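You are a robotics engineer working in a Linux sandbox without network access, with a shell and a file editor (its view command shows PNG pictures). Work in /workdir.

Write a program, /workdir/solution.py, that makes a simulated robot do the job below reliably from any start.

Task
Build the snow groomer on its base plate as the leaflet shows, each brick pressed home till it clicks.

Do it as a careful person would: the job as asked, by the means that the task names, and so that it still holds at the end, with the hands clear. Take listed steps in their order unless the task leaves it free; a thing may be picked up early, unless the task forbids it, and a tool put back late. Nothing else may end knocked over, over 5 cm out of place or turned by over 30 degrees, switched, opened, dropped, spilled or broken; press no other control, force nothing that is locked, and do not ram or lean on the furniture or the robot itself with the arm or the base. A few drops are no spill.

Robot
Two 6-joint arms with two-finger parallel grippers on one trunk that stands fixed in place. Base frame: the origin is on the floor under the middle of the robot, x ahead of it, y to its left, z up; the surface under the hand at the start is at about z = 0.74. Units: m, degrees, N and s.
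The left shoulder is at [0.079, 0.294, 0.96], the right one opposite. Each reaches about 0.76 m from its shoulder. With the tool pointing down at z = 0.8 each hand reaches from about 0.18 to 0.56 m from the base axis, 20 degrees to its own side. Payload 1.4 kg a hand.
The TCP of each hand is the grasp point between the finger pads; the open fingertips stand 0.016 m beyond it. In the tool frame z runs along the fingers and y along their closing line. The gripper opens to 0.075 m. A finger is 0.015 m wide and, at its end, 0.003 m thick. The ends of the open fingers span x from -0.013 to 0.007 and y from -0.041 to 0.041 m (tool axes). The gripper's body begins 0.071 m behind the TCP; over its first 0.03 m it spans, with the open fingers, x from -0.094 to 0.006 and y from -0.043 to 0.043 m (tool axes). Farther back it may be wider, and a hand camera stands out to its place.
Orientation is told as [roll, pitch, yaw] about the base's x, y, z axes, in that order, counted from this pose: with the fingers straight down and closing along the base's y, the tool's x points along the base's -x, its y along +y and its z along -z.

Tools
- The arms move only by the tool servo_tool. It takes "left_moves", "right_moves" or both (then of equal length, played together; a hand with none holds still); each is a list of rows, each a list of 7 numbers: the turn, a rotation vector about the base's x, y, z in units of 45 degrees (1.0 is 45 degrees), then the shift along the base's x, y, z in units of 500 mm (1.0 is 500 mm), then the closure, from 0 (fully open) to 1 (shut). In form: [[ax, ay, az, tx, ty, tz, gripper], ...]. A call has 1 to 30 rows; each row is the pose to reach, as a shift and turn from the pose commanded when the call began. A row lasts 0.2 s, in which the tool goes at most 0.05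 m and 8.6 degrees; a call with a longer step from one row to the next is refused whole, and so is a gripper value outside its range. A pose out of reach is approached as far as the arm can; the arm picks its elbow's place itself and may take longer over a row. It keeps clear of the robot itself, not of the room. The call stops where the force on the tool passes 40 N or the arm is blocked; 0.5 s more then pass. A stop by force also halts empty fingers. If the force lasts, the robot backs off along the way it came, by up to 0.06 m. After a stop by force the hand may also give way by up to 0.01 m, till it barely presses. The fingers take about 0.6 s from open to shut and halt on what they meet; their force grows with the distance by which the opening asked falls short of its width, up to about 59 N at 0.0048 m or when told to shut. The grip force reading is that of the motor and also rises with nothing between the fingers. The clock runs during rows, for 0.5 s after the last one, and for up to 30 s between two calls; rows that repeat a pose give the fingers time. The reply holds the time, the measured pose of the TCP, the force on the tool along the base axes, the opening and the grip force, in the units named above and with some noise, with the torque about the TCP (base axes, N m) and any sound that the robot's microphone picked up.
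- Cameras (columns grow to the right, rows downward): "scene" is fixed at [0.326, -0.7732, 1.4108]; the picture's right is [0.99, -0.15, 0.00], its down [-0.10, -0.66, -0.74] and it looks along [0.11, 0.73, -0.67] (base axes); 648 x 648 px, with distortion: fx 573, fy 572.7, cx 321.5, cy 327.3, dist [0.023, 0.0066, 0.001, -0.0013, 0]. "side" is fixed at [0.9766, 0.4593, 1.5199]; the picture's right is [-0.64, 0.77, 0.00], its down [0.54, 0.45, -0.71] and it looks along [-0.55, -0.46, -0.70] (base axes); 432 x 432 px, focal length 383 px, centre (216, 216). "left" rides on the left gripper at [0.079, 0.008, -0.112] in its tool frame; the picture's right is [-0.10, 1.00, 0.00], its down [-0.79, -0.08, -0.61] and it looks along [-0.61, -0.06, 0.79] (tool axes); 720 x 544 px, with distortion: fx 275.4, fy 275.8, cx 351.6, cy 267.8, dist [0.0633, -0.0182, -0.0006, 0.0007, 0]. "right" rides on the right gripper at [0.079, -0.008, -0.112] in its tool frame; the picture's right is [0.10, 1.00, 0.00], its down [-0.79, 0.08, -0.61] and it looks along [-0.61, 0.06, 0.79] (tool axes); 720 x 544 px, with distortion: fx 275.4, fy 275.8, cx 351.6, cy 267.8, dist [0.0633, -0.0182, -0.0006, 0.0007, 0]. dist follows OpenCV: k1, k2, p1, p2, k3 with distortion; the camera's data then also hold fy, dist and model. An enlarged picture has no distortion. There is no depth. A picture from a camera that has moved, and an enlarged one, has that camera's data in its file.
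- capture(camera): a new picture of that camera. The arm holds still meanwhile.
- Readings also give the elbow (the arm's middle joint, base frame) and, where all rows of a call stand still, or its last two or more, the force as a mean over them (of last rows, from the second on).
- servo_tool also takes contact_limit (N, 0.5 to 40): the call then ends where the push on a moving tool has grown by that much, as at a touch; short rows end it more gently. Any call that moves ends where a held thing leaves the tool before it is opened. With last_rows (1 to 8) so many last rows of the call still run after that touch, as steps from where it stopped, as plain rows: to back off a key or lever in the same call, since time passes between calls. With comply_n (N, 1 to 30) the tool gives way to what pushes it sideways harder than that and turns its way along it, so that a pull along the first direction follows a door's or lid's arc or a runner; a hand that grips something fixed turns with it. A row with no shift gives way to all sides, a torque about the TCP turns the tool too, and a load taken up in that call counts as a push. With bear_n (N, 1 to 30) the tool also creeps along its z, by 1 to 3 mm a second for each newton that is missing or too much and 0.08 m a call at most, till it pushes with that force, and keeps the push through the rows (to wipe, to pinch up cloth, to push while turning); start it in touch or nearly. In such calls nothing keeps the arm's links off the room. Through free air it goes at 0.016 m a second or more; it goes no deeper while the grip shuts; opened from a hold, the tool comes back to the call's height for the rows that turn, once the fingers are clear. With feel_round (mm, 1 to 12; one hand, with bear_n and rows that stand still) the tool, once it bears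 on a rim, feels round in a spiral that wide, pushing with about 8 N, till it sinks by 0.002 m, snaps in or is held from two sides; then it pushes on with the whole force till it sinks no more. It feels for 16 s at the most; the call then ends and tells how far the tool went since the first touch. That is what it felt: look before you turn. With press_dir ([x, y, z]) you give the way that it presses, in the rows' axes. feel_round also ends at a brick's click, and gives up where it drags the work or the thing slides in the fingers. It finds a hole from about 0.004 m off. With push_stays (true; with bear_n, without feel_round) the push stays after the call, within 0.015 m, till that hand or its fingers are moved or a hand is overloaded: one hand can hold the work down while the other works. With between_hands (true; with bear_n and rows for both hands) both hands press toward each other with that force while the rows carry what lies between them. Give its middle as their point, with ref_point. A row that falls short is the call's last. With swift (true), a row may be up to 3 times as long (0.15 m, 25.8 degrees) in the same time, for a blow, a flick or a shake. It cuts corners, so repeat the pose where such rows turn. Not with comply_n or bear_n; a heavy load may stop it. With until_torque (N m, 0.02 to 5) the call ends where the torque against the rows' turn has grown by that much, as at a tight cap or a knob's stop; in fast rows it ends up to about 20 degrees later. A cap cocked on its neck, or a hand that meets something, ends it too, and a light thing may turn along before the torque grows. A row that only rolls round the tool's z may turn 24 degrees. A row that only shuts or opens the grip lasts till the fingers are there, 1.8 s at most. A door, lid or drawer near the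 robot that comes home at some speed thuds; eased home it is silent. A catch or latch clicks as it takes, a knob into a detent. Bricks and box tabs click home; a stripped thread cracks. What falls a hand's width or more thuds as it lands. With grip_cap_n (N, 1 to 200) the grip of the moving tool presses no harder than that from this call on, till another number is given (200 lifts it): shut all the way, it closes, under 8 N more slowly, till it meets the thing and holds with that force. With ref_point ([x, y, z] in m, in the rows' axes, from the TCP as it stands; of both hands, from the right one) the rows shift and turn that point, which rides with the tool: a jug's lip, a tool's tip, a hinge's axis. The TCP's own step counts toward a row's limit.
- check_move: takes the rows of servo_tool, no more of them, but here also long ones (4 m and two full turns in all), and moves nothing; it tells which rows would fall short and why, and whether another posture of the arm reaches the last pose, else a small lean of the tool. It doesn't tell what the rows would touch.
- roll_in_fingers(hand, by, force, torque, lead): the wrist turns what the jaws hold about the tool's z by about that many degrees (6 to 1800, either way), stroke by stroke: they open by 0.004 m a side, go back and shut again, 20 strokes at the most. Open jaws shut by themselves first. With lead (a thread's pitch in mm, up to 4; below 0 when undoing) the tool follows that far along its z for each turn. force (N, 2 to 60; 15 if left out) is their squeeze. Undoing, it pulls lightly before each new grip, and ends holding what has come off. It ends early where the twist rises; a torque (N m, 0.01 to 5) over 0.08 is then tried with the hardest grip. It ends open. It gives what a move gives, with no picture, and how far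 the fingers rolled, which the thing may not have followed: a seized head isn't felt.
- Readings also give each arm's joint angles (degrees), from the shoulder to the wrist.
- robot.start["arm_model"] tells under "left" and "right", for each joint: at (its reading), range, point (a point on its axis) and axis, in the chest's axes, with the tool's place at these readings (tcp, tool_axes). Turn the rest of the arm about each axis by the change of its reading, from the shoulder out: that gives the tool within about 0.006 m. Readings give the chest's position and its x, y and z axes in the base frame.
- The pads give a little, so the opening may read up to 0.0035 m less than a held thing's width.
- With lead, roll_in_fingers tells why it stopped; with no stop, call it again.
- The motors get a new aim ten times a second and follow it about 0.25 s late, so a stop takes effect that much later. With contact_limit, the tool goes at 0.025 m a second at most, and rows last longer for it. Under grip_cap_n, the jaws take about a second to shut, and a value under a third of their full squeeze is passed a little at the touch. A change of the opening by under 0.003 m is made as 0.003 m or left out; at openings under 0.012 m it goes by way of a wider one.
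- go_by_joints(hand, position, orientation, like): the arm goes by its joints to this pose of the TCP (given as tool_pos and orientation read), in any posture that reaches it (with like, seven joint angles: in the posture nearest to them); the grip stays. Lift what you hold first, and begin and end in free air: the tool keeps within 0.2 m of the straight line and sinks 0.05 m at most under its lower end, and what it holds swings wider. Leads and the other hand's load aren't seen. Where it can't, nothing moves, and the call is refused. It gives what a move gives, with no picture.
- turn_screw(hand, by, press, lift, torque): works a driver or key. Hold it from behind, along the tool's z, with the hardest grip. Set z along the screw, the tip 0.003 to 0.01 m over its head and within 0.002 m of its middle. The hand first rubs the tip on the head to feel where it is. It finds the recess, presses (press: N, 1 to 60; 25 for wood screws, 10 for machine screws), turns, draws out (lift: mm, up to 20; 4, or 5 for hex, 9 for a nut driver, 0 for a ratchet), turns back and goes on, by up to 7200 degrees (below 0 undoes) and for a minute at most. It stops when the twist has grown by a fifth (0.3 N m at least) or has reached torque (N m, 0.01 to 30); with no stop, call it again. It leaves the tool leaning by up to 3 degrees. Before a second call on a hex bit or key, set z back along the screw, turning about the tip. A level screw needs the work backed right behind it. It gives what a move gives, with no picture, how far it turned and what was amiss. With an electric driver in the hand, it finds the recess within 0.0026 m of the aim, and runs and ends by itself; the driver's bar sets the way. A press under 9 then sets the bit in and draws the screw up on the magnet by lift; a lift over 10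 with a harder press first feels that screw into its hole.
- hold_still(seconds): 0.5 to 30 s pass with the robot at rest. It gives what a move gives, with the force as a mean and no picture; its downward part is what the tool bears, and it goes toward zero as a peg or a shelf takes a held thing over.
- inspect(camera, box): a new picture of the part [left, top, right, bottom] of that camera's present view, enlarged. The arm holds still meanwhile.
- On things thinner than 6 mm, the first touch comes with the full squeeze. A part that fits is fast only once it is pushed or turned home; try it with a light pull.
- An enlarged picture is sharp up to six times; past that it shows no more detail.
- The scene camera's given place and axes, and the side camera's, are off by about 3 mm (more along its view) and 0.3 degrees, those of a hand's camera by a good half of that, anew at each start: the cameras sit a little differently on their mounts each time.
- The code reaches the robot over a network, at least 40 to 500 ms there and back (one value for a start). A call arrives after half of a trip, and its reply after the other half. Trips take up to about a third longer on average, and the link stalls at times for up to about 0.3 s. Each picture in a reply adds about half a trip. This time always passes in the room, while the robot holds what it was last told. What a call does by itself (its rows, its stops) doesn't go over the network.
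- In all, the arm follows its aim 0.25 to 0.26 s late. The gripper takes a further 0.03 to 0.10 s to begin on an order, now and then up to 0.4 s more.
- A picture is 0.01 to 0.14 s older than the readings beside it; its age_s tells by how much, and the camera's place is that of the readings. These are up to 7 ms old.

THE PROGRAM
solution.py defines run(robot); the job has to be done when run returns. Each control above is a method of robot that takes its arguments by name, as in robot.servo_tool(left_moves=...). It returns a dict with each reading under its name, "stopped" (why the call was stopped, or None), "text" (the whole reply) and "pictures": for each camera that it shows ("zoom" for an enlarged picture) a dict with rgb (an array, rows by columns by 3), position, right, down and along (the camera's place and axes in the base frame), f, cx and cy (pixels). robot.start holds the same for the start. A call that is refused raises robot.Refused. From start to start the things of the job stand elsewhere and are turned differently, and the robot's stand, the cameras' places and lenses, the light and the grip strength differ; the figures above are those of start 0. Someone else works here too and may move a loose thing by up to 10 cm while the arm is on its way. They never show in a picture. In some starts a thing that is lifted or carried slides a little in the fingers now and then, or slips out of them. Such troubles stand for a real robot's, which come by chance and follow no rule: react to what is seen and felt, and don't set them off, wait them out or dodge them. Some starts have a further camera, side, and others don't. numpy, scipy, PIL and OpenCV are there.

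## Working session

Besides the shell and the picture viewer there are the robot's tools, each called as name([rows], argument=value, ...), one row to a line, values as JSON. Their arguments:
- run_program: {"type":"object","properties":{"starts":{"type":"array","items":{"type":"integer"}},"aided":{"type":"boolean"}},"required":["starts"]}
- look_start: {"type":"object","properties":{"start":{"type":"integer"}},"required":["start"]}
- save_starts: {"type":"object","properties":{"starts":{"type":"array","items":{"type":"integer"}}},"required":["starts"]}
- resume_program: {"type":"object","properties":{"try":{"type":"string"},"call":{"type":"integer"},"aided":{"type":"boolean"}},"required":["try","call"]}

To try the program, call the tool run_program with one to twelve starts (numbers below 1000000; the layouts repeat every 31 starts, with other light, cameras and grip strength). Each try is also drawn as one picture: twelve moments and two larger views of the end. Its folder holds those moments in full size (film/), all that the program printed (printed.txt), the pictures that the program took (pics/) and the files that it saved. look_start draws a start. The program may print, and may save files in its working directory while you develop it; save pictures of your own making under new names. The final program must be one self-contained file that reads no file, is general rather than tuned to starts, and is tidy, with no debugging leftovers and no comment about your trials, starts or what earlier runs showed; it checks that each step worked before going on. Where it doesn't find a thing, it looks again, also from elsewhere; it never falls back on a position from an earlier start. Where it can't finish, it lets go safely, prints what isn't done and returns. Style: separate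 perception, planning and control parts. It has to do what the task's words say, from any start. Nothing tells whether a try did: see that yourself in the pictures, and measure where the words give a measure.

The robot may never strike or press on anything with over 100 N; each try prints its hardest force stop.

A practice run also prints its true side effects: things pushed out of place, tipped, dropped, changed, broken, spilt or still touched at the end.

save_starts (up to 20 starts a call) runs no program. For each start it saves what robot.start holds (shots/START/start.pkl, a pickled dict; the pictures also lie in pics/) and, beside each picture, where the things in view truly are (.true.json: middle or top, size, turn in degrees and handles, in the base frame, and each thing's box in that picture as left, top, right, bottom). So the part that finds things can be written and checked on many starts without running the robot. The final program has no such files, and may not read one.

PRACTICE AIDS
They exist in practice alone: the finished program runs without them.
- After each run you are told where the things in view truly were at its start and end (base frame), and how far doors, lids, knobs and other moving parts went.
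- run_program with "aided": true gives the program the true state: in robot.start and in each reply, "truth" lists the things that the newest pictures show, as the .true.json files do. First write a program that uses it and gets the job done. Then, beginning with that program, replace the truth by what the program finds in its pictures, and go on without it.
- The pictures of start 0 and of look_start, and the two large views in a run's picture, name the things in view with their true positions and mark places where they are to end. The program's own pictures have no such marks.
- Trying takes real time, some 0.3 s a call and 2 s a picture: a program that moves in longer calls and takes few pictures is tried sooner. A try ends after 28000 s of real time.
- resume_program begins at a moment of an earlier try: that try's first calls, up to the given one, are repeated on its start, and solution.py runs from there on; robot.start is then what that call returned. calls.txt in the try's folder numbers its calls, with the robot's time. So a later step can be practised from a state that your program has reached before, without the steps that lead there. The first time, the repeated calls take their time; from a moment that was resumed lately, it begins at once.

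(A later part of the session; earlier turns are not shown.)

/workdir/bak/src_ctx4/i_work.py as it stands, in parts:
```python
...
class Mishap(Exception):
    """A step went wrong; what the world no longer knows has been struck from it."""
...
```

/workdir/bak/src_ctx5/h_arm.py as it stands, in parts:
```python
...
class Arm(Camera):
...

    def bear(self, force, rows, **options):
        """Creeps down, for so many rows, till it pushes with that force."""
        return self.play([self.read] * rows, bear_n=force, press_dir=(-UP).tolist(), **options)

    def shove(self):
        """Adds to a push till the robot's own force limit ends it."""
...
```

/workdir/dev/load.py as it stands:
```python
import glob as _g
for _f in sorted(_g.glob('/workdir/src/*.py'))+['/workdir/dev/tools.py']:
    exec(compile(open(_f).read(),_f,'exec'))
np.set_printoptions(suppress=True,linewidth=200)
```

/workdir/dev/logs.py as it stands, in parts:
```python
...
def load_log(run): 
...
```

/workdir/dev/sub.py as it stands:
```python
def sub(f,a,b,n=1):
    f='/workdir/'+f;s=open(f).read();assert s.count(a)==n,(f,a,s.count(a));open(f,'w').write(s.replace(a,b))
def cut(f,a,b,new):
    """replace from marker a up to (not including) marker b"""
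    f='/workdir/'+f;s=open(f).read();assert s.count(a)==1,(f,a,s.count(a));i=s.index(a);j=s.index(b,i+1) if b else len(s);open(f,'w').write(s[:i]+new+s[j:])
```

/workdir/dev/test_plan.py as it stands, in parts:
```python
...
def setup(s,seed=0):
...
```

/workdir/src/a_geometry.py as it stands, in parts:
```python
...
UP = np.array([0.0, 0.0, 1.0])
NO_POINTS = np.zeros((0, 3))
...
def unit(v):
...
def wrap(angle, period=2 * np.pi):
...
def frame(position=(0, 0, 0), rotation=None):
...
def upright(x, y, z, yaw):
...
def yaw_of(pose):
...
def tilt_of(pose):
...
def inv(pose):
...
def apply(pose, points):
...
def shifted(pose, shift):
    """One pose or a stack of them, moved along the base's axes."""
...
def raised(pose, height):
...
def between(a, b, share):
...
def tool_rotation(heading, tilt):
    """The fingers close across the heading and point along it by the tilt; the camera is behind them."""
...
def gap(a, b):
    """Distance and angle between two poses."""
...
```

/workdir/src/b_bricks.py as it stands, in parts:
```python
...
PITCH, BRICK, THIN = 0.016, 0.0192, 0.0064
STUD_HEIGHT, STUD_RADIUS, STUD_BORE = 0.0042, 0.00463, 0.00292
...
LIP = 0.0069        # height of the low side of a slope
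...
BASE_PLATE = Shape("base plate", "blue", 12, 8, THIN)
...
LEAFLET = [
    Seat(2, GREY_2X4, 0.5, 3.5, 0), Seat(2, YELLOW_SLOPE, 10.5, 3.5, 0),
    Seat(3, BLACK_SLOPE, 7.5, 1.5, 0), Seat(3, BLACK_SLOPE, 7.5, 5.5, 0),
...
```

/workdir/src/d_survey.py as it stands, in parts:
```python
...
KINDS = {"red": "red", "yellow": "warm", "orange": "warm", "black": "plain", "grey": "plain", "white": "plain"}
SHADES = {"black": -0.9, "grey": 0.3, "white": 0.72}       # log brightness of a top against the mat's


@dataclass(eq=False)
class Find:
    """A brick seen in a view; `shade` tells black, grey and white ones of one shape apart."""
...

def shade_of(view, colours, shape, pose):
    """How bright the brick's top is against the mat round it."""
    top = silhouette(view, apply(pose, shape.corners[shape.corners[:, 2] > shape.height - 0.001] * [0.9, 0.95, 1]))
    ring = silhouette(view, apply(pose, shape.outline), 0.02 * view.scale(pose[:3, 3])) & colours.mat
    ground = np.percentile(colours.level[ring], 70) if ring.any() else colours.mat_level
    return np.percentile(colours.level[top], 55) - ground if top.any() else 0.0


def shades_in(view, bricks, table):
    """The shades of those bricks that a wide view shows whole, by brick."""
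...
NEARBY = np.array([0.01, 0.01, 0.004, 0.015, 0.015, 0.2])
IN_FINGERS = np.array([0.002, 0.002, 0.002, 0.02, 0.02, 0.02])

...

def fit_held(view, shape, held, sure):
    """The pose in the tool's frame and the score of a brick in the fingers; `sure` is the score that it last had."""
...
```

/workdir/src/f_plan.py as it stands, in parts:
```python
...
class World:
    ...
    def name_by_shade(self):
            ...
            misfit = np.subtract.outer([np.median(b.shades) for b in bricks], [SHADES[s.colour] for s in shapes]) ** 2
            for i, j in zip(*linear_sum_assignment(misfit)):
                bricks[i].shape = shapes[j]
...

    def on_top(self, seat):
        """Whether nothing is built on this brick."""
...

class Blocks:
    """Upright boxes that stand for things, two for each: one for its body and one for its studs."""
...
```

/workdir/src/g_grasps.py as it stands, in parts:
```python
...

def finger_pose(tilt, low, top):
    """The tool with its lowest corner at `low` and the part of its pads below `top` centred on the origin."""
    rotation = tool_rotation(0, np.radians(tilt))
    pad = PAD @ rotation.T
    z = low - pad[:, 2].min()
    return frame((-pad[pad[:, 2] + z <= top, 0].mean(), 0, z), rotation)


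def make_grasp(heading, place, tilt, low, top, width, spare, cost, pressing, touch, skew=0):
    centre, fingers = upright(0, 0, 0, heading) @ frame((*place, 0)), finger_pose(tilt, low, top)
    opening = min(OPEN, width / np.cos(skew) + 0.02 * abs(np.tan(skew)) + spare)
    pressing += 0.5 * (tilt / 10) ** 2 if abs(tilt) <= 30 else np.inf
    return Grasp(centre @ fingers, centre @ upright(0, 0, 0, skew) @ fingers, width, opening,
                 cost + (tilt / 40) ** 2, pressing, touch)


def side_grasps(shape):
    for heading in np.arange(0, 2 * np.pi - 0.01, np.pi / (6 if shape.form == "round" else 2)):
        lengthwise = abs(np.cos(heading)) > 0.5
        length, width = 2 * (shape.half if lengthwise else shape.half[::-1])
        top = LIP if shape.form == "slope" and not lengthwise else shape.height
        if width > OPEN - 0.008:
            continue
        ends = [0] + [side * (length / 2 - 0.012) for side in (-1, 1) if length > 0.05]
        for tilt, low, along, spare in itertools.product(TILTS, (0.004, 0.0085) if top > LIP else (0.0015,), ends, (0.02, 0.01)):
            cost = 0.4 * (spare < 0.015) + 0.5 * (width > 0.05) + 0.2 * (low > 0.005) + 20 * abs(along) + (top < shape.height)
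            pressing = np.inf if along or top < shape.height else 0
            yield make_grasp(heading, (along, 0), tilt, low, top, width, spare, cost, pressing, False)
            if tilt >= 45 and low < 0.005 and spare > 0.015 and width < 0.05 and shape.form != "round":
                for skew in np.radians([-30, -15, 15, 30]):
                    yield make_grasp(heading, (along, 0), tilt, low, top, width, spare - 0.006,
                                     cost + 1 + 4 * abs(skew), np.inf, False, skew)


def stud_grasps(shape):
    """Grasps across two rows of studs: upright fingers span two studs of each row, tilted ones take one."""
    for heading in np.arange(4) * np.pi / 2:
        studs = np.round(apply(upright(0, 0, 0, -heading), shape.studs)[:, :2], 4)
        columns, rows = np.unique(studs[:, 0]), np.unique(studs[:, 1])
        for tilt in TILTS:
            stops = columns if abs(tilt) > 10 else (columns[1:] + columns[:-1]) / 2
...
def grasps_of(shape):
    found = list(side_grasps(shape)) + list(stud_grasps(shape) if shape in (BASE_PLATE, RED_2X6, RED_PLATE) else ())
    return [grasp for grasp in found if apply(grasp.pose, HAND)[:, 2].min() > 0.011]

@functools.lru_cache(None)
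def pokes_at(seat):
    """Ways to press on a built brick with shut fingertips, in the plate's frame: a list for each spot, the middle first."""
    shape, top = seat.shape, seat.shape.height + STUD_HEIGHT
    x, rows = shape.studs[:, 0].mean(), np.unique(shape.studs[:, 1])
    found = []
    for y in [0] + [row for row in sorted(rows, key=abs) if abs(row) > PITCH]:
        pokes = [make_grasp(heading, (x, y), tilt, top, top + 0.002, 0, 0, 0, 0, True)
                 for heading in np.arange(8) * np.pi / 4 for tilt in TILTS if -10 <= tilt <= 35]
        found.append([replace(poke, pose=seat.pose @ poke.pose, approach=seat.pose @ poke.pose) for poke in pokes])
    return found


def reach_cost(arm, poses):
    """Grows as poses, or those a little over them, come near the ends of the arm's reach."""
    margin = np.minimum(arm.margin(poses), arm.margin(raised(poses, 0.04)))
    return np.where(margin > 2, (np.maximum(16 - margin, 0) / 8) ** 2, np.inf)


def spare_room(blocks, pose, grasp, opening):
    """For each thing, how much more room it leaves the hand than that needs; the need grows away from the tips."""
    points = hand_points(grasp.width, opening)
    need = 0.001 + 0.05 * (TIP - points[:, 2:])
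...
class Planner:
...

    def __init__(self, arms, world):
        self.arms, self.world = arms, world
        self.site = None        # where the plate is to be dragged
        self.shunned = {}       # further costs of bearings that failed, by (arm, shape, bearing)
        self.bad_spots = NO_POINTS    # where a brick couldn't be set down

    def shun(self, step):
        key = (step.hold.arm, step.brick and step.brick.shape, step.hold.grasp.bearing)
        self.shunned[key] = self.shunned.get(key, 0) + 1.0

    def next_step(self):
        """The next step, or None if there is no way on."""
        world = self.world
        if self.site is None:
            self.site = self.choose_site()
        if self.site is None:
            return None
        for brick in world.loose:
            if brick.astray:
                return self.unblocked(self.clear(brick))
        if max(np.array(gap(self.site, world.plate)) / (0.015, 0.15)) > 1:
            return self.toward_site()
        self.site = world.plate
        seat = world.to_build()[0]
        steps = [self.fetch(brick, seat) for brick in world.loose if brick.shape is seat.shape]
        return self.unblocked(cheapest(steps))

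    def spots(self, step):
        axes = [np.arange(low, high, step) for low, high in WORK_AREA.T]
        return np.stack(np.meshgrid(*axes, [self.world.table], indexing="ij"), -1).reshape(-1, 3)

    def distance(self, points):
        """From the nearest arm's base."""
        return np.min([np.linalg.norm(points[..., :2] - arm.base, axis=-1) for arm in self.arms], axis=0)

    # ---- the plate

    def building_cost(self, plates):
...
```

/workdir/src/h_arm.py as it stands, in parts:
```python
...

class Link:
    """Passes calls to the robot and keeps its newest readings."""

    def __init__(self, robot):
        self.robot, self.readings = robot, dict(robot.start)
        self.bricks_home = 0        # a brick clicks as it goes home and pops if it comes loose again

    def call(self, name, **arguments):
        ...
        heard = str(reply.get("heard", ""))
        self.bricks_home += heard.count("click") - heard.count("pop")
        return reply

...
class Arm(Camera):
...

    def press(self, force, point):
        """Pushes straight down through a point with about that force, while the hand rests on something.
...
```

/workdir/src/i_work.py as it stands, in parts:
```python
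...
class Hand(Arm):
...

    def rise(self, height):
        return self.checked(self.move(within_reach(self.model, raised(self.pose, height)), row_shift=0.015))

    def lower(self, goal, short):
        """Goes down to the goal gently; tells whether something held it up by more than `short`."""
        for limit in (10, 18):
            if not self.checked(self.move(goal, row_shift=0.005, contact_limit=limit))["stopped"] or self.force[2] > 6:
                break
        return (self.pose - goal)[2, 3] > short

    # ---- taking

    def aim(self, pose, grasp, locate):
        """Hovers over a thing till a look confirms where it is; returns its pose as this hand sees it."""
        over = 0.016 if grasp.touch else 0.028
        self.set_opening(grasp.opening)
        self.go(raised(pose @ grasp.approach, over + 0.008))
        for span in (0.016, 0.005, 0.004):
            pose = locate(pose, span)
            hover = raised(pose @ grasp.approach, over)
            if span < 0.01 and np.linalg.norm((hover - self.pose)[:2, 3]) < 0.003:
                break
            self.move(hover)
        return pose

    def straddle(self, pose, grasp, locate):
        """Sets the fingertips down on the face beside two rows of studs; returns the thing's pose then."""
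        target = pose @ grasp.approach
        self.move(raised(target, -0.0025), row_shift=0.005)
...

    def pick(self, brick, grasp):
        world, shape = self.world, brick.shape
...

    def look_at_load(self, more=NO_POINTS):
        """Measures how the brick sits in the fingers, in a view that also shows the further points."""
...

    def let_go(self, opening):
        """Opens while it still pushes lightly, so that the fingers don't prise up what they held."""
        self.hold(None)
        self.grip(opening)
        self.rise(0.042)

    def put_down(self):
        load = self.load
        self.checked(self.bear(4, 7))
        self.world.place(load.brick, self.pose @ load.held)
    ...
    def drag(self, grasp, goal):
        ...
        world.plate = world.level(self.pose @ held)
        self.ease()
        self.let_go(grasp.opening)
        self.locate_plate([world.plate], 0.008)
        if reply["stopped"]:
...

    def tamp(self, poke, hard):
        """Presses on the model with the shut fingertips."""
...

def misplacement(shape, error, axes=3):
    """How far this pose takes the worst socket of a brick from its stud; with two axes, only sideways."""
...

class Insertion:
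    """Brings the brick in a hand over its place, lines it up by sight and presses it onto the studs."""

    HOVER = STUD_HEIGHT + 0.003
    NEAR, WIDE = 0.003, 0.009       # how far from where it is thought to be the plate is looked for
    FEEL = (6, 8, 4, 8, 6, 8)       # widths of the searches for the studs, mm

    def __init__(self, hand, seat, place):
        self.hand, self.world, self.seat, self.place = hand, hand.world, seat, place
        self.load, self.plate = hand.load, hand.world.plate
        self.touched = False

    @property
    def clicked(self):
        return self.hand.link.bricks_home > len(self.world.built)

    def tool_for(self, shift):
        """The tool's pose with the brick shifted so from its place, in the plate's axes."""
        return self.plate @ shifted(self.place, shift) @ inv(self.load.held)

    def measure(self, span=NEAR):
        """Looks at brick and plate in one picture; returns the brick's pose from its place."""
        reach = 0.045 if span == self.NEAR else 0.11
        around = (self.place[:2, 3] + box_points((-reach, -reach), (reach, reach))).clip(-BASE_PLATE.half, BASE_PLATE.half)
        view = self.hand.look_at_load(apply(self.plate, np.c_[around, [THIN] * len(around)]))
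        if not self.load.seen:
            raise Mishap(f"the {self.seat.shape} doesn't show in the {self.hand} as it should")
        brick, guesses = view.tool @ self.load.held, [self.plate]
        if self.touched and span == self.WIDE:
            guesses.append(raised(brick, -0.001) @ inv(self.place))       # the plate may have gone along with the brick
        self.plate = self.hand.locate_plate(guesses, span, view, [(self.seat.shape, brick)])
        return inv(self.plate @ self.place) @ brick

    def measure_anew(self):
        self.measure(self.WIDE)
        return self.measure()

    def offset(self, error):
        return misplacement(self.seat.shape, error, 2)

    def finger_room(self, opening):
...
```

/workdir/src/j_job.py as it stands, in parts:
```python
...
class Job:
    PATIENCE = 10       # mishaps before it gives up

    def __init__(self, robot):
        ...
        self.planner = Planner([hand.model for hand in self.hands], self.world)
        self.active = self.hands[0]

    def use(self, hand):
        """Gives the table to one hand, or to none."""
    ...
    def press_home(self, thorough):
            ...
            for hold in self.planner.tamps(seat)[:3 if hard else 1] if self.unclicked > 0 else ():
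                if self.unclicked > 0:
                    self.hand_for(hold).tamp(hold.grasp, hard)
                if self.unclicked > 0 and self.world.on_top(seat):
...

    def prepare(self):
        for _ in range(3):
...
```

```bash
cd /workdir; python3 - <<'E'
exec(open('/workdir/dev/sub.py').read())
f='src/h_arm.py'
sub(f,'''    def press(self, force, point):''','''    def bear(self, force, rows, **options):
        """Creeps down, for so many rows, till it pushes with that force."""
        return self.play([self.read] * rows, bear_n=force, press_dir=(-UP).tolist(), **options)

    def press(self, force, point):''')
sub(f,'''        self.bricks_home = 0        # a brick clicks as it goes home and pops if it comes loose again
''','''        self.clicks = self.pops = 0     # a brick clicks as it goes home and pops if it comes loose again

    @property
    def bricks_home(self):
        return self.clicks - self.pops
''')
sub(f,'''        self.bricks_home += heard.count("click") - heard.count("pop")
''','''        self.clicks += heard.count("click")
        self.pops += heard.count("pop")
''')
sub(f,'''class Link:
''','''class OutOfReach(Mishap):
    """A closer look has shown that the step can't be taken as planned."""


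class Link:
''')
f='src/g_grasps.py'
cut(f,'def finger_pose','def stud_grasps','''def finger_pose(tilt, low, top):
    """The tool with its lowest corner at `low` and the part of its pads below `top` centred on the origin."""
    rotation = tool_rotation(0, np.radians(tilt))
    pad = PAD @ rotation.T
    z = low - pad[:, 2].min()
    return frame((-pad[pad[:, 2] + z <= top, 0].mean(), 0, z), rotation)


def make_grasp(heading, place, tilt, low, top, width, spare, cost, pressing, touch, skew=0):
    centre, fingers = upright(0, 0, 0, heading) @ frame((*place, 0)), finger_pose(tilt, low, top)
    opening = min(OPEN, width / np.cos(skew) + 0.02 * abs(np.tan(skew)) + spare)
    pressing += 0.5 * (tilt / 10) ** 2 + 3 * (abs(tilt) > 20) if abs(tilt) <= 30 else np.inf
    return Grasp(centre @ fingers, centre @ upright(0, 0, 0, skew) @ fingers, width, opening,
                 cost + (tilt / 40) ** 2, pressing, touch)


def far_grasps(shape, heading, length, width, top):
    """Grasps for a brick at the end of the arm's reach: by its near end, or askew."""
    low = 0.003 if top > LIP else 0.0015
    cost = 0.5 * (width > 0.05) + (top < shape.height)
    for tilt in (45, 50, 55):
        tips = apply(finger_pose(tilt, low, top), PAD)
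        ahead = tips[tips[:, 2] <= top, 0].max()
        end = 0.006 if shape.form == "round" else 0.012 - length / 2
        yield make_grasp(heading, (end - ahead, 0), tilt, low, top, width, 0.02, cost + 1.2, np.inf, False)
        for skew in np.radians([-30, -15, 15, 30]) if width < 0.05 and shape.form != "round" else ():
            along = min(0, end + width / 2 * abs(np.tan(skew)) + 0.003 - ahead)
            yield make_grasp(heading, (along, 0), tilt, low, top, width, 0.014, cost + 2 + 4 * abs(skew), np.inf, False, skew)


def side_grasps(shape):
    for heading in np.arange(0, 2 * np.pi - 0.01, np.pi / (6 if shape.form == "round" else 2)):
        lengthwise = abs(np.cos(heading)) > 0.5
        length, width = 2 * (shape.half if lengthwise else shape.half[::-1])
        top = LIP if shape.form == "slope" and not lengthwise else shape.height
        if width > OPEN - 0.008:
            continue
        ends = [0] + [side * (length / 2 - 0.012) for side in (-1, 1) if length > 0.05]
        for tilt, low, along, spare in itertools.product(TILTS, (0.004, 0.0085) if top > LIP else (0.0015,), ends, (0.02, 0.01)):
            cost = 0.4 * (spare < 0.015) + 0.5 * (width > 0.05) + 0.2 * (low > 0.005) + 20 * abs(along) + (top < shape.height)
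            pressing = np.inf if along or top < shape.height else 0
            yield make_grasp(heading, (along, 0), tilt, low, top, width, spare, cost, pressing, False)
        yield from far_grasps(shape, heading, length, width, top)


''')
cut(f,'def pokes_at','def spare_room','''def pokes_at(seat):
    """Ways to press on a built brick with shut fingertips, in the plate's frame: a list for each spot, the middle first."""
    shape, top = seat.shape, seat.shape.height + STUD_HEIGHT
    x, rows = shape.studs[:, 0].mean(), np.unique(shape.studs[:, 1])
    pokes = [make_grasp(heading, (0, 0), tilt, top, top + 0.002, 0, 0, (tilt / 20) ** 2, 0, True)
             for heading in np.arange(8) * np.pi / 4 for tilt in TILTS if -10 <= tilt <= 35]
    spots = [seat.pose @ frame((x, y, 0)) for y in [0] + [row for row in sorted(rows, key=abs) if abs(row) > PITCH]]
    return [[replace(poke, pose=spot @ poke.pose, approach=spot @ poke.pose) for poke in pokes] for spot in spots]


def reach_margin(arm, poses):
    """How far these poses, and those a little over them, are from the ends of the arm's reach."""
    return np.minimum(arm.margin(poses), arm.margin(raised(poses, 0.04)))


def reach_cost(arm, poses):
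    margin = reach_margin(arm, poses)
    return np.where(margin > 3.5, (np.maximum(18 - margin, 0) / 8) ** 2, np.inf)


''')
cut(f,'    def __init__(self, arms, world):','    def spots(self','''    def __init__(self, arms, world):
        self.arms, self.world = arms, world
        self.site = None        # where the plate is to be dragged
        self.arrived = False    # it has been there
        self.shunned = {}       # further costs of bearings that failed, by (arm, shape, bearing)
        self.bad_spots = NO_POINTS    # where a brick couldn't be set down

    def shun(self, step):
        key = (step.hold.arm, step.brick and step.brick.shape, step.hold.grasp.bearing)
        self.shunned[key] = self.shunned.get(key, 0) + 1.0

    def next_step(self):
        """The next step, or None if there is no way on."""
        step = None
        if self.site is not None and (self.at_site() or not self.arrived):
            step = self.step_for_site()
        if step is None:
            self.site, self.arrived = self.choose_site(), False
            step = None if self.site is None else self.step_for_site()
        return step

    def at_site(self):
        return (gap(self.site, self.world.plate) < (0.015, 0.15)).all()

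    def step_for_site(self):
        world = self.world
        for brick in world.loose:
            if brick.astray:
                return self.unblocked(self.clear(brick))
        if not self.at_site():
            return self.toward_site()
        self.site, self.arrived = world.plate, True
        seat = world.to_build()[0]
        steps = [self.fetch(brick, seat) for brick in world.loose if brick.shape is seat.shape]
        return self.unblocked(cheapest(steps))

''')
E
cat /tmp/c1.txt /tmp/c2.txt; ls data; export OMP_NUM_THREADS=1; timeout 550 python3 dev/test_plan.py 19 23 24 27 29 4 6
```

```text
the black 2x4 brick isn't where it was
the base plate isn't where it was
019_start62 147
the grey 2x4 brick isn't where it was
019_start65 160
fits_019_start62.pkl
fits_019_start65.pkl
19 t 4/8 n 27 site r 0.43 moved 0.15 74 r-10 r20 DRAGr20s l45 [R0] [R0] [R0] r50k [R0] [R0] l0 [R0] l0 [R0] l0 [R0] [R20] l20 [R0S] r40 [R0] [R10] [R10] l0 [R0] l20 [R0]
23 t 2/6 n 21 site r 0.44 moved 0.18 -72 r0 r0 DRAGr35s [L20] [R-10] [R0] r55 [R0] [R0] [R0] [L-10] l0 [R0] [L20] [R-10S] [R0] [R20] [R10] [R20] l0 [R0]
24 t 3/4 n 6 site r 0.47 moved 0.12 51 r20 r0 r0 DRAGr30s [L20] STUCK yellow 2x4 slope
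27 t 2/7 n 27 site r 0.44 moved 0.21 4 r0 r0 r0 DRAGr35s l20 [R0] r40 [R0] [R0] [R0] [R20] r55 [R0] [R10] l0 [R0] [R0] l30 [R0S] l20 [R0] [R0] [R0] l0 [R0] l0 [R0]
29 t 1/5 n 29 site r 0.45 moved 0.19 -61 r20 r0 DRAGr30s r40 [R0] r45 [R0] [R0] [R0] r30 [R0] l0 [R-10] l0 [R0] l55 [R0] [R0] l-20 r30 [R0S] [R0] r50 [R0] [R0] l0 [R0] l40 [R0]
4 t 3/7 n 25 site r 0.42 moved 0.13 -32 r0 DRAGr10s l20 [R0] [R0] r30 [R0] r35 [R0] [R0] [R0] [R20] r55 [R0] r30 [R0] l20 [R0S] l10 [R0] [R0] [R0] l0 [R0] [R0]
6 t 2/6 n 24 site r 0.44 moved 0.03 39 l0 DRAGr0s [L0] [R0] [R0] r50 [R0] [R0] r40 [R0] l20 [R0] l50 [R0] [R0] l0 [R-10S] l0 [R0] [R10] r55 [R0] [R0] [R0]
```

```bash
cd /workdir; cat > dev/far.py <<'E'
__name__='x';exec(open('/workdir/dev/test_plan.py').read())
def slack(arm,poses):
    # mm by which the pose could lie farther out
    d=unit(np.c_[poses[:,:2,3]-arm.base,np.zeros(len(poses))]);best=np.full(len(poses),-99.)
    for k in range(-40,41,1):
        p=poses.copy();p[:,:3,3]+=d*k/1000;best[reach_margin(arm,p)>3.5]=k
    return best
for s in map(int,sys.argv[1:]) if sys.argv[1:] else range(31):
    arms,w=setup(s)
    for a in arms:a.values*=0
    for b in w.loose:
        arm=min(arms,key=lambda a:np.linalg.norm(b.pose[:2,3]-a.base));v=b.pose[:2,3]-arm.base;r=np.linalg.norm(v)
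        if r<.64: continue
        G=grasps_of(b.shape);P=b.pose@np.array([g.approach for g in G]);sl=np.max([slack(a,P) for a in arms],0);i=sl.argmax();g=G[i]
        plain=sl[[np.allclose(g.pose,g.approach) for g in G]].max()
        if sl[i]<22: print(s,b.shape,'r %.3f yaw %.0f'%(r,np.degrees(wrap(yaw_of(b.pose)-np.arctan2(v[1],v[0])))),'slack',sl[i],'unskewed',plain,'tilt',tilt(g),'w',round(g.width*1e3),b.pose[:2,3].round(2))
E
OMP_NUM_THREADS=1 python3 dev/far.py
```

```text
6 red 2x4 slope r 0.679 yaw 154 slack 12.0 unskewed 12.0 tilt 55 w 64 [ 0.73 -0.38]
19 black 2x2 slope r 0.687 yaw -71 slack 8.0 unskewed 6.0 tilt 50 w 32 [ 0.73 -0.44]
23 black 2x2 slope r 0.707 yaw 0 slack 1.0 unskewed 1.0 tilt 55 w 32 [ 0.77 -0.32]
24 yellow 2x4 slope r 0.708 yaw -121 slack -4.0 unskewed -20.0 tilt 50 w 32 [ 0.77 -0.32]
27 black 2x4 brick r 0.690 yaw -120 slack 18.0 unskewed 10.0 tilt 50 w 32 [ 0.74 -0.43]
29 yellow 1x2 brick r 0.694 yaw 81 slack 12.0 unskewed 12.0 tilt 55 w 16 [0.75 0.26]
```

```bash
cd /workdir; python3 - <<'E'
exec(open('/workdir/dev/sub.py').read())
f='src/g_grasps.py'
sub(f,'''    low = 0.003 if top > LIP else 0.0015
    cost = 0.5 * (width > 0.05) + (top < shape.height)
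    for tilt in (45, 50, 55):
''','''    cost, least = 0.5 * (width > 0.05) + (top < shape.height), 0.003 if top > LIP else 0.0015
    tall = top > LIP and (shape.form != "slope" or np.cos(heading) > 0.5)
    for tilt, low in [(45, least), (50, least), (55, least)] + [(58, 0.0075)] * tall:
''')
sub(f,'[:, 2].min() > 0.011]','[:, 2].min() > 0.008]')
E
OMP_NUM_THREADS=1 python3 dev/far.py 6 19 23 24 27 29; cat /tmp/c1.txt /tmp/c2.txt; python3 - <<'E'
exec(open('/workdir/dev/load.py').read())
for t,l in((50,.0015),(55,.0015),(55,.003),(58,.0075)): print(t,l,apply(finger_pose(t,l,.019),HAND)[:,2].min().round(4))
E
```

```text
the black 2x4 brick isn't where it was
the base plate isn't where it was
019_start62 147
the grey 2x4 brick isn't where it was
019_start65 160
50 0.0015 0.0183
55 0.0015 0.0044
55 0.003 0.0059
58 0.0075 0.0016Traceback (most recent call last):
  File "/workdir/dev/far.py", line 14, in <module>
    G=grasps_of(b.shape);P=b.pose@np.array([g.approach for g in G]);sl=np.max([slack(a,P) for a in arms],0);i=sl.argmax();g=G[i]
  File "/workdir/src/g_grasps.py", line 92, in grasps_of
    found = list(side_grasps(shape)) + list(stud_grasps(shape) if shape in (BASE_PLATE, RED_2X6, RED_PLATE) else ())
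            ~~~~^^^^^^^^^^^^^^^^^^^^
  File "/workdir/src/g_grasps.py", line 73, in side_grasps
    yield from far_grasps(shape, heading, length, width, top)
  File "/workdir/src/g_grasps.py", line 51, in far_grasps
    for tilt, low in [(45, least), (50, least), (55, least)] + [(58, 0.0075)] * tall:
                                                               ~~~~~~~~~~~~~~~^~~~~~
TypeError: can't multiply sequence by non-int of type 'numpy.bool'
```

```bash
cd /workdir; python3 - <<'E'
exec(open('/workdir/dev/sub.py').read())
f='src/g_grasps.py'
sub(f,'''[(45, least), (50, least), (55, least)] + [(58, 0.0075)] * tall:''','''[(45, least), (50, least), (53, least)] + ([(56, 0.009)] if tall else []):''')
E
OMP_NUM_THREADS=1 python3 dev/far.py 6 19 23 24 27 29; cat /tmp/c1.txt /tmp/c2.txt
```

```text
6 red 2x4 slope r 0.679 yaw 154 slack 19.0 unskewed 19.0 tilt 53 w 64 [ 0.73 -0.38]
19 black 2x2 slope r 0.687 yaw -71 slack 17.0 unskewed 15.0 tilt 53 w 32 [ 0.73 -0.44]
23 black 2x2 slope r 0.707 yaw 0 slack 17.0 unskewed 17.0 tilt 56 w 32 [ 0.77 -0.32]
24 yellow 2x4 slope r 0.708 yaw -121 slack 5.0 unskewed -11.0 tilt 53 w 32 [ 0.77 -0.32]
the black 2x4 brick isn't where it was
the base plate isn't where it was
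019_start62 147
the grey 2x4 brick isn't where it was
019_start65 160
```

```bash
cd /workdir; python3 - <<'E'
exec(open('/workdir/dev/sub.py').read())
f='src/i_work.py'
cut(f,'    def rise(self','    def lower(self','''    def rise(self, height):
        """Goes straight up. What is left of a push takes up part of the way, so it goes on till it is there."""
        goal = within_reach(self.model, raised(self.pose, height))
        for _ in range(5):
            self.checked(self.move(goal, row_shift=0.015))
            if (goal - self.pose)[2, 3] < 0.003:
                break

    def ease(self, point):
        """Takes a push through that point off, down to a light touch."""
        for _ in range(4):
            self.checked(self.press(max(2.5, self.force[2] - 24), point))
            if self.force[2] < 5.5:
                break

''')
cut(f,'    def aim(self','    def straddle','''    def aim(self, pose, grasp, locate):
        """Hovers over a thing till a look confirms where it is; returns its pose as this hand sees it."""
        over = 0.016 if grasp.touch else 0.028
        self.set_opening(grasp.opening)
        self.go(raised(pose @ grasp.approach, over + 0.008))
        for span in (0.016, 0.005, 0.004):
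            pose = locate(pose, span)
            if reach_margin(self.model, pose @ grasp.approach) < 0.5:
                raise OutOfReach(f"the {self} doesn't reach far enough")
            hover = raised(pose @ grasp.approach, over)
            if span < 0.01 and np.linalg.norm((hover - self.pose)[:2, 3]) < 0.003:
                break
            self.move(hover)
        return pose

''')
cut(f,'    def pick(self','    def look_at_load','''    def locate_brick(self, brick, pose, span):
        """Looks for a loose brick within `span` of this pose; returns its pose as this hand sees it."""
        world, shape = self.world, brick.shape
        view = self.look(apply(pose, shape.outline * (1 + (span + 0.004) / shape.half.min() * np.r_[1, 1, 0])), 150)
        pose, score = fit_near(view, shape, pose, span, world.things(brick))
        if score < 0.45:
            world.loose.remove(brick)
            raise Mishap(f"the {shape} isn't where it was")
        world.place(brick, pose)
        return pose

    def pick(self, brick, grasp):
        held = self.take(brick.pose, grasp, functools.partial(self.locate_brick, brick))
        self.world.loose.remove(brick)
        self.hold(Load(brick, grasp, held))
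        self.rise(0.03)
        self.look_at_load()

''')
cut(f,'    def let_go(self','    def put_down','''    def let_go(self, opening):
        """Opens while it still pushes lightly, so that the fingers don't prise up what they held."""
        self.hold(None)
        self.grip(opening)
        if self.opening < opening - 0.002:
            self.grip(self.opening)         # fingers that strain against studs would lift the plate
        self.rise(0.042)

''')
sub(f,'''        self.ease()
        self.let_go(grasp.opening)
''','''        self.ease(self.pose[:3, 3])
        self.let_go(grasp.opening)
''')
cut(f,'    def tamp(self','def misplacement','''    @property
    def unclicked(self):
        return len(self.world.built) - self.link.bricks_home

    def tamp(self, poke):
        """Presses on the model with the shut fingertips, harder and harder, till no click is missing."""
        target = self.aim(self.world.plate, poke, self.track_plate) @ poke.pose
        self.move(raised(target, -STUD_HEIGHT - 0.003), row_shift=0.005)
        tips = apply(self.pose, PAD)
        spot = tips[tips[:, 2] < tips[:, 2].min() + 0.002].mean(0)
        for force in FIRM + HARD:
            if self.unclicked > 0 and gap(self.pose, target)[0] < 0.018:
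                self.press(force, spot)
        self.ease(spot)
        self.rise(0.04)

    def check_seat(self, seat):
        """Looks at the model. A brick that hasn't clicked and plainly isn't in its seat counts as loose again."""
        world = self.world
        view = self.look(apply(world.plate, BASE_PLATE.corners), 300)
        plate = self.locate_plate([world.plate], 0.009, view)
        others = [(shape, plate @ pose) for shape, pose in world.model(seat)] + world.bricks()
        pose = elsewhere(view, seat.shape, plate @ seat.pose, others)
        if pose is not None:
            world.built.remove(seat)
            world.dropped.append(Brick(seat.shape, pose))
            raise Mishap(f"the {seat.shape} isn't in its seat")


''')
sub(f,'''@dataclass
class Load:''','''FIRM, HARD = (18, 30), (36, 46)     # steps of a push, N; the robot's own limit cuts the last one short


@dataclass
class Load:''')
cut(f,'def misplacement',None,'''class Insertion:
    """Brings the brick in a hand over its place, lines it up by sight and presses it onto the studs."""

    HOVER = STUD_HEIGHT + 0.003
    NEAR, WIDE = 0.003, 0.009       # how far from where it is thought to be the plate is looked for
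    TRIES = 8

    def __init__(self, hand, seat, place):
        self.hand, self.world, self.seat, self.place = hand, hand.world, seat, place
        self.load, self.plate = hand.load, hand.world.plate
        self.touching = False

    @property
    def clicked(self):
        return self.hand.unclicked < 0

    @property
    def brick(self):
        return self.hand.pose @ self.load.held

    def tool_for(self, shift):
        """The tool's pose with the brick shifted so from its place, in the plate's axes."""
        return self.plate @ shifted(self.place, shift) @ inv(self.load.held)

    def measure(self, span=NEAR, along=False):
        """Looks at brick and plate in one picture; returns the brick's pose from its place.

        With `along`, the plate may have gone along with the brick."""
        reach = 0.045 if span == self.NEAR else 0.11
        around = (self.place[:2, 3] + box_points((-reach, -reach), (reach, reach))).clip(-BASE_PLATE.half, BASE_PLATE.half)
        view = self.hand.look_at_load(apply(self.plate, np.c_[around, [THIN] * len(around)]))
        if not self.load.seen:
            raise Mishap(f"the {self.seat.shape} doesn't show in the {self.hand} as it should")
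        brick, guesses = view.tool @ self.load.held, [self.plate]
        if self.touching and along:     # the arm bends under a push, so the brick tells the plate's height
            guesses = [raised(self.plate, (inv(self.plate @ self.place) @ brick)[2, 3] - STUD_HEIGHT)]
        if along:
            guesses.append(raised(brick, -0.001) @ inv(self.place))
        self.plate = self.hand.locate_plate(guesses, span, view, [(self.seat.shape, brick)])
        return inv(self.plate @ self.place) @ brick

    def measure_anew(self):
        self.measure(self.WIDE, along=True)
        return self.measure()

    def offset(self, error):
        """How far sideways this pose takes the brick's worst socket from its stud."""
        sockets = self.seat.shape.studs * [1, 1, 0]
        return np.linalg.norm((apply(error, sockets) - sockets)[:, :2], axis=1).max()

    def on_studs(self, error):
        return error[2, 3] < 0.0025 and self.offset(error) < 0.0015 or error[2, 3] < 0.0034 and self.offset(error) < 0.0006

    def finger_room(self, opening):
        return spare_room(built_before(self.seat), self.place @ inv(self.load.held), self.load.grasp, opening).min()

    def way_in(self):
        """The shift at which the brick is over its neighbours and clear of their walls."""
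        blocks, foot = built_before(self.seat), apply(raised(self.place, self.HOVER), footing(self.seat.shape))
        asides = sorted(box_points((-0.003, -0.003), (0.003, 0.003), 0.0029), key=np.linalg.norm)
        aside = max(asides, key=lambda a: min(blocks.room(foot + np.r_[a, 0]).min().round(4), 0.0028))
        return np.r_[aside, self.HOVER + max(blocks.lift(foot, 0.012), 0)]

    def approach(self):
        hand, shift = self.hand, self.way_in()
        hand.go(self.tool_for(shift + UP * 0.013))
        self.measure(self.WIDE)
        if self.finger_room(self.load.grasp.release) < -0.0015:
            raise Mishap(f"the {self.seat.shape} sits in the fingers so that they would meet the model")
        for _ in range(3):
            if shift[2] > self.HOVER + 0.004:
                hand.checked(hand.move(self.tool_for(shift + UP * 0.004), row_shift=0.006))
                self.measure()
            if not hand.lower(self.tool_for(np.r_[shift[:2], self.HOVER]), 0.0045):
                return
            hand.rise(0.014)
            self.measure(self.WIDE)
        hand.rise(0.03)
        raise Mishap(f"the {self.seat.shape} touches something on its way in")

    def line_up(self, error):
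        """Brings the brick about over its studs. The joints stick, so a small miss is only partly made up for."""
        hand = self.hand
        for _ in range(6):
            askew = self.offset(frame(rotation=error[:3, :3])) > 0.0004 or tilt_of(error) > np.radians(1.2)
            if self.offset(error) < 0.0011 and not askew:
                break
            goal = self.tool_for(UP * np.clip(error[2, 3], self.HOVER - 0.001, self.HOVER + 0.002))
            if hand.model.margin(goal) < 0:
                raise OutOfReach(f"the {hand} doesn't reach the place of the {self.seat.shape}")
            hand.checked(hand.move(between(hand.pose, goal, 0.75), row_shift=0.006))
            error = self.measure()
        return error

    def land(self, error):
        self.touching = True
        self.hand.checked(self.hand.move(raised(self.hand.pose, -error[2, 3]), row_shift=0.004))

    def push(self, forces):
        for force in forces:
            if not self.clicked:
                self.hand.checked(self.hand.press(force, self.brick[:3, 3]))

    def press_in(self):
        """Presses the brick down where it is; tells whether it went onto its studs."""
        self.push(FIRM)
        if not self.clicked and not self.on_studs(self.measure(along=True)):
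            return False
        self.push(HARD)
        return True

    def feel_in(self):
        """Feels round for the studs; tells whether the brick went onto them."""
        self.push([9])
        self.hand.checked(self.hand.bear(15, 5, feel_round=8))
        return self.clicked or self.offset(self.measure_anew()) < 0.0015 and self.press_in()

    def lift(self):
        """Lifts the brick off the studs' tops and returns its pose from its place."""
        self.hand.ease(self.brick[:3, 3])
        self.hand.rise(0.007)
        self.touching, self.plate = False, self.world.plate
        return self.measure_anew()

    def engage(self):
        """Gets the brick's sockets onto the studs and pushes it down; tells whether that worked."""
        error = self.measure()
        for _ in range(self.TRIES):
            self.land(self.line_up(error))
            if self.press_in() or self.feel_in():
                return True
            error = self.lift()
            if self.on_studs(error):        # it holds after all, and the plate has come up with it
                self.land(raised(error, 0.008))
                self.push(FIRM + HARD)
                return True
        return False

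    def run(self):
        hand, grasp = self.hand, self.load.grasp
        self.approach()
        try:
            engaged = self.engage()
        except Mishap:
            if not (hand.load and self.touching):
                raise
            engaged = True      # it may hold on the studs, and lifting it would lift the plate
            self.push(FIRM)
        if not engaged:
            hand.rise(0.04)
            raise Mishap(f"the {self.seat.shape} doesn't go onto its studs")
        hand.ease(self.brick[:3, 3])
        self.world.plate = self.world.level(self.brick @ inv(self.place))
        hand.let_go(grasp.opening if self.finger_room(grasp.opening) > 0 else grasp.release)
        self.world.built.append(self.seat)
        hand.locate_plate([self.world.plate], 0.009)
''')
f='src/d_survey.py'
sub(f,'''def fit_held(''','''def elsewhere(view, shape, pose, others):
    """Where a brick is if a view plainly shows that it doesn't have this pose, else None."""
    there = match(view, alone(shape), refine([view], alone(shape), pose, SEATED, others), others)
    better, score = search(view, alone(shape), pose, [0.006, 0.006, 0.004, 0, 0, 0.1], NEARBY, others, step=0.002)
    return better if there < 0.15 or score > max(there + 0.15, 0.45) else None


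def fit_held(''')
sub(f,'''IN_FINGERS =''','''SEATED = np.array([0.0003, 0.0003, 0.0003, 0.003, 0.003, 0.003])
IN_FINGERS =''')
sub(f,'''SHADES = {"black": -0.9, "grey": 0.3, "white": 0.72}       # log brightness of a top against the mat's''','''SHADES = {"black": -1.33, "grey": -0.23, "white": 0.31}       # log brightness against the mat's''')
cut(f,'def shade_of','def shades_in','''def shade_of(view, colours, shape, pose):
    """How bright the brick is against the mat round it. A face may glare, so the darker parts count more."""
    body = silhouette(view, apply(pose, shape.corners * 0.92))
    ring = silhouette(view, apply(pose, shape.outline), 0.02 * view.scale(pose[:3, 3])) & colours.mat
    ground = np.percentile(colours.level[ring], 70) if ring.any() else colours.mat_level
    return np.percentile(colours.level[body], (10, 75)) @ (0.6, 0.4) - ground if body.any() else 0.0


''')
f='src/f_plan.py'
sub(f,'''            for i, j in zip(*linear_sum_assignment(misfit)):''','''            for i, j in zip(*linear_sum_assignment(misfit * [[min(len(b.shades), 5)] for b in bricks])):''')
cut(f,'    def on_top(self','class Blocks','''
''')
f='src/j_job.py'
cut(f,'    @property\n    def unclicked','    def prepare(self','''    def press_home(self):
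        """Presses on the newest brick and, if one has come loose, on the others too, till no click is missing."""
        built, link = self.world.built, self.active.link
        for seat in built[::-1] if link.pops or self.given_up else built[-1:]:
            for hold in self.planner.tamps(seat):
                if self.active.unclicked > 0:
                    self.hand_for(hold).tamp(hold.grasp)
            if self.active.unclicked > self.given_up and seat is built[-1]:
                self.active.check_seat(seat)
        self.given_up = max(self.active.unclicked, 0)

    def look_closer(self):
        """Makes sure of where the bricks for the next seat are; from afar they may seem out of reach."""
        for brick in [b for b in self.world.loose if b.shape is self.world.to_build()[0].shape]:
            hand = min(self.hands, key=lambda hand: np.linalg.norm(brick.pose[:2, 3] - hand.model.base))
            x, y = brick.pose[:2, 3] - hand.model.base
            self.use(hand).set_opening(OPEN)
            hand.go(stance(hand.model, np.degrees(np.arctan2(y, x)), np.clip(np.hypot(x, y) - 0.12, 0.25, 0.58), 0.11, 40))
            hand.locate_brick(brick, brick.pose, 0.02)

    def recover(self, doubt):
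        """Frees the hands and makes sure of where things are."""
        world = self.world
        if world.plate_lost:
            self.take_stock()
        for hand in self.hands:
            if hand.load:
                self.set_aside(hand)
        while world.dropped:
            self.seek_dropped()
        if doubt or any(seat.shape in world.missing() for seat in world.to_build()[:1]):
            self.take_stock()

    def plan(self):
        step = self.planner.next_step()
        if step is None:
            self.look_closer()
            step = self.planner.next_step()
        return step

    def build(self):
        world, doubt, mishaps, dead_ends = self.world, False, 0, 0
        for _ in range(150):
            step = None
            try:
                self.recover(doubt)
                doubt = False
                self.given_up = min(self.given_up, max(self.active.unclicked, 0))
                if self.active.unclicked > (self.given_up if world.to_build() else 0):
                    self.press_home()
                if not world.to_build():
                    return
                step = self.plan()
                dead_ends = dead_ends + 1 if step is None else 0
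                if step is None:
                    raise Mishap("no way on is seen")
                self.carry_out(step)
            except Mishap as mishap:
                print(mishap)
                doubt, mishaps = not isinstance(mishap, OutOfReach), mishaps + 1
                if step:
                    self.planner.shun(step)
                if mishaps > self.PATIENCE or dead_ends > 1:
                    return

''')
sub(f,'''        self.active = self.hands[0]
''','''        self.active = self.hands[0]
        self.given_up = 0       # clicks that are missing in spite of pressing
''')
sub(f,'''        if self.unclicked > 0:
            print(f"not done: {self.unclicked} of''','''        if self.active.unclicked > 0:
            print(f"not done: {self.active.unclicked} of''')
sub(f,'PATIENCE = 10 ','PATIENCE = 16 ')
E
grep -n "on_top\|misplacement\|\.ease(\|shove" src/*.py; sed -n '/^class World/,/^class Blocks/p' src/f_plan.py | tail -12; cat /tmp/c1.txt /tmp/c2.txt; ls data
```

```text
src/i_work.py:208:        self.ease(self.pose[:3, 3])
src/i_work.py:229:        self.ease(spot)
src/i_work.py:364:        self.hand.ease(self.brick[:3, 3])
src/i_work.py:396:        hand.ease(self.brick[:3, 3])
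    def level(self, pose):
        """The pose as it must be for a thing that stands on the table."""
        return upright(*pose[:2, 3], self.table, yaw_of(pose))

    def place(self, brick, pose):
        """Notes where a brick lies."""
        corners = apply(inv(self.plate) @ pose, brick.shape.corners)
        brick.astray = tilt_of(pose) > 0.12 or (abs(corners[:, :2]) < BASE_PLATE.half - 0.003).all(1).any()
        brick.pose = pose if brick.astray else self.level(pose)


class Blocks:
the black 2x4 brick isn't where it was
the base plate isn't where it was
019_start62 147
the grey 2x4 brick isn't where it was
019_start65 160
fits_019_start62.pkl
fits_019_start65.pkl
```

```bash
cd /workdir; ps aux | grep collect | head; cat > dev/fits.py <<'E'
# offline plate-fit cases (exec after load.py)
exec(open('/workdir/dev/logs.py').read())
SH={s.name:s for s in [BASE_PLATE]+[x.shape for x in LEAFLET]}
def cases(run):
    D=pickle.load(open('/workdir/data/fits_%s.pkl'%run,'rb'));L=load_log(run)
    files=sorted((f for f in glob.glob(load_log.run+'/pics/*.png') if '/000_' not in f),key=lambda f:int(os.path.basename(f).split('_')[0]))
    idx=np.cumsum([0]+[bool(x[2].get('pictures')) for x in L[1:]])
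    for d in D:
        i=d['i'];P=L[i][2].get('pictures')
        if not P: continue
        def view(d=d,P=P,i=i):
            p=dict(list(P.values())[0],rgb=cv2.imread(files[idx[i]-1])[:,:,::-1].copy());v=View(p);v.pose=d['pose'];v.blockers=d['blockers'];return v
        d['parts']=[(SH[n],p) for n,p in d['parts']];d['others']=[(SH[n],p) for n,p in d['others']];d['view']=view
        yield d
E
python3 - <<'E'
exec(open('/workdir/dev/load.py').read());exec(open('/workdir/dev/fits.py').read())
import collections
C=list(cases('019_start62'));print(collections.Counter((d['who'],round(d['span'],4)) for d in C))
E
```

```text
agent     5895  0.0  0.1   5260  4188 ?        S    00:10   0:00 bash -c for s in 62 63 64; do python3 dev/collect.py 019_start$s; done
agent     5896  0.0  0.1   5260  4132 ?        S    00:10   0:00 bash -c for s in 65 67 69; do python3 dev/collect.py 019_start$s; done
agent     6077  0.0  0.0   4320  2628 ?        S    00:16   0:00 grep collect
Counter({('measure', 0.003): 63, ('measure', 0.009): 31, ('check_seat', 0.009): 17, ('find_plate', 0.006): 14, ('track_plate', 0.0096): 10, ('track_plate', 0.003): 10, ('track_plate', 0.0024): 1, ('drag', 0.008): 1})
```

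```bash
cd /workdir; cat > /tmp/ev.py <<'E'
exec(open('/workdir/dev/load.py').read());exec(open('/workdir/dev/fits.py').read())
import sys
out=[]
for run in sys.argv[1:]:
  for d in cases('019_start'+run):
    if d['span']<=.004 or d['who']=='find_plate' or d['score']<.35: continue
    v=d['view']();H=[]
    for u,w in itertools.product((0,-1,1),repeat=2):
        p=refine([v],d['parts'],d['fit']@frame((u*PITCH,w*PITCH,0)),FREE,d['others']);e=Edges(v,d['parts'],p,d['others']);a=e.agreement(p)
        H.append([float(e.score(p)),a[e.on_body].sum(),e.on_body.sum(),a[~e.on_body].sum(),(~e.on_body).sum(),*(inv(d['fit'])@p)[:3,3]])
    out.append((run,d['i'],d['who'],np.array(H)))
  pickle.dump(out,open('/tmp/ev_%s.pkl'%sys.argv[1],'wb'))
E
export OMP_NUM_THREADS=1; time python3 /tmp/ev.py 62 65; ls data
```

```text
fits_019_start62.pkl
fits_019_start63.pkl
fits_019_start65.pkl
real	4m7.083s
user	2m42.887s
sys	0m1.111s
```

```bash
cd /workdir; export OMP_NUM_THREADS=1; time python3 /tmp/ev.py 63; cat > /tmp/ev2.py <<'E'
import pickle,numpy as np,glob
O=sum((pickle.load(open(f,'rb')) for f in sorted(glob.glob('/tmp/ev_*.pkl'))),[])
rows=[]
for run,i,who,H in O:
    far=np.linalg.norm(H[:,5:7]-H[0,5:7],axis=1)>.008
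    ev=(H[:,1]-.3*H[:,2])+(H[:,3]-.3*H[:,4]);ev2=2*(H[:,1]-.3*H[:,2])+(H[:,3]-.3*H[:,4])
    rows.append((run,i,who,H[0,0],H[0,0]-H[far,0].max(),ev[0],ev[0]-ev[far].max(),(ev[0]-ev[far].max())/ev[0],(ev2[0]-ev2[far].max())/ev2[0],H[0,2],H[0,4]))
print(len(rows));A=np.array([r[3:] for r in rows]);print(np.percentile(A,[0,2,10,50,90],axis=0).round(2))
for r in sorted(rows,key=lambda r:r[7])[:12]: print(r[:3],np.round(r[3:],2).tolist())
E
python3 /tmp/ev2.py
```

```text
212
[[ 5.40000e-01  0.00000e+00  3.58510e+02 -1.06080e+02 -2.80000e-01
  -4.10000e-01  4.20000e+01  9.39000e+02]
 [ 6.00000e-01  1.00000e-02  3.85520e+02  3.44800e+01  4.00000e-02
   6.00000e-02  1.20000e+02  1.08986e+03]
 [ 7.20000e-01  1.10000e-01  7.25800e+02  8.96800e+01  9.00000e-02
   1.20000e-01  1.86700e+02  1.36970e+03]
 [ 7.50000e-01  2.80000e-01  1.04334e+03  5.35670e+02  5.60000e-01
   6.00000e-01  6.44500e+02  1.76550e+03]
 [ 8.10000e-01  3.70000e-01  1.36390e+03  1.01325e+03  8.30000e-01
   8.60000e-01  1.14030e+03  2.22070e+03]]
('63', 174, 'measure') [0.77, 0.0, 381.81, -106.08, -0.28, -0.41, 42.0, 1100.0]
('63', 251, 'measure') [0.78, 0.0, 398.67, -96.14, -0.24, -0.36, 43.0, 1100.0]
('62', 155, 'measure') [0.82, 0.0, 511.13, -78.17, -0.15, -0.26, 53.0, 1220.0]
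('65', 112, 'measure') [0.84, 0.08, 757.01, 29.92, 0.04, 0.06, 126.0, 1525.0]
('62', 181, 'measure') [0.85, 0.09, 758.78, 31.16, 0.04, 0.06, 126.0, 1515.0]
('62', 77, 'track_plate') [0.84, 0.03, 1215.36, 59.25, 0.05, 0.06, 193.0, 2435.0]
('62', 113, 'measure') [0.83, 0.06, 993.74, 60.39, 0.06, 0.08, 198.0, 1958.0]
('62', 121, 'measure') [0.82, 0.1, 870.6, 53.13, 0.06, 0.08, 133.0, 1797.0]
('65', 116, 'measure') [0.84, 0.09, 693.12, 46.27, 0.07, 0.09, 122.0, 1392.0]
('65', 120, 'measure') [0.84, 0.1, 702.46, 48.4, 0.07, 0.09, 120.0, 1405.0]
('65', 72, 'measure') [0.84, 0.13, 1007.56, 70.42, 0.07, 0.09, 151.0, 2078.0]
('65', 124, 'measure') [0.84, 0.09, 698.99, 49.03, 0.07, 0.1, 122.0, 1412.0]
real	2m45.939s
user	2m9.637s
sys	0m1.086s
```

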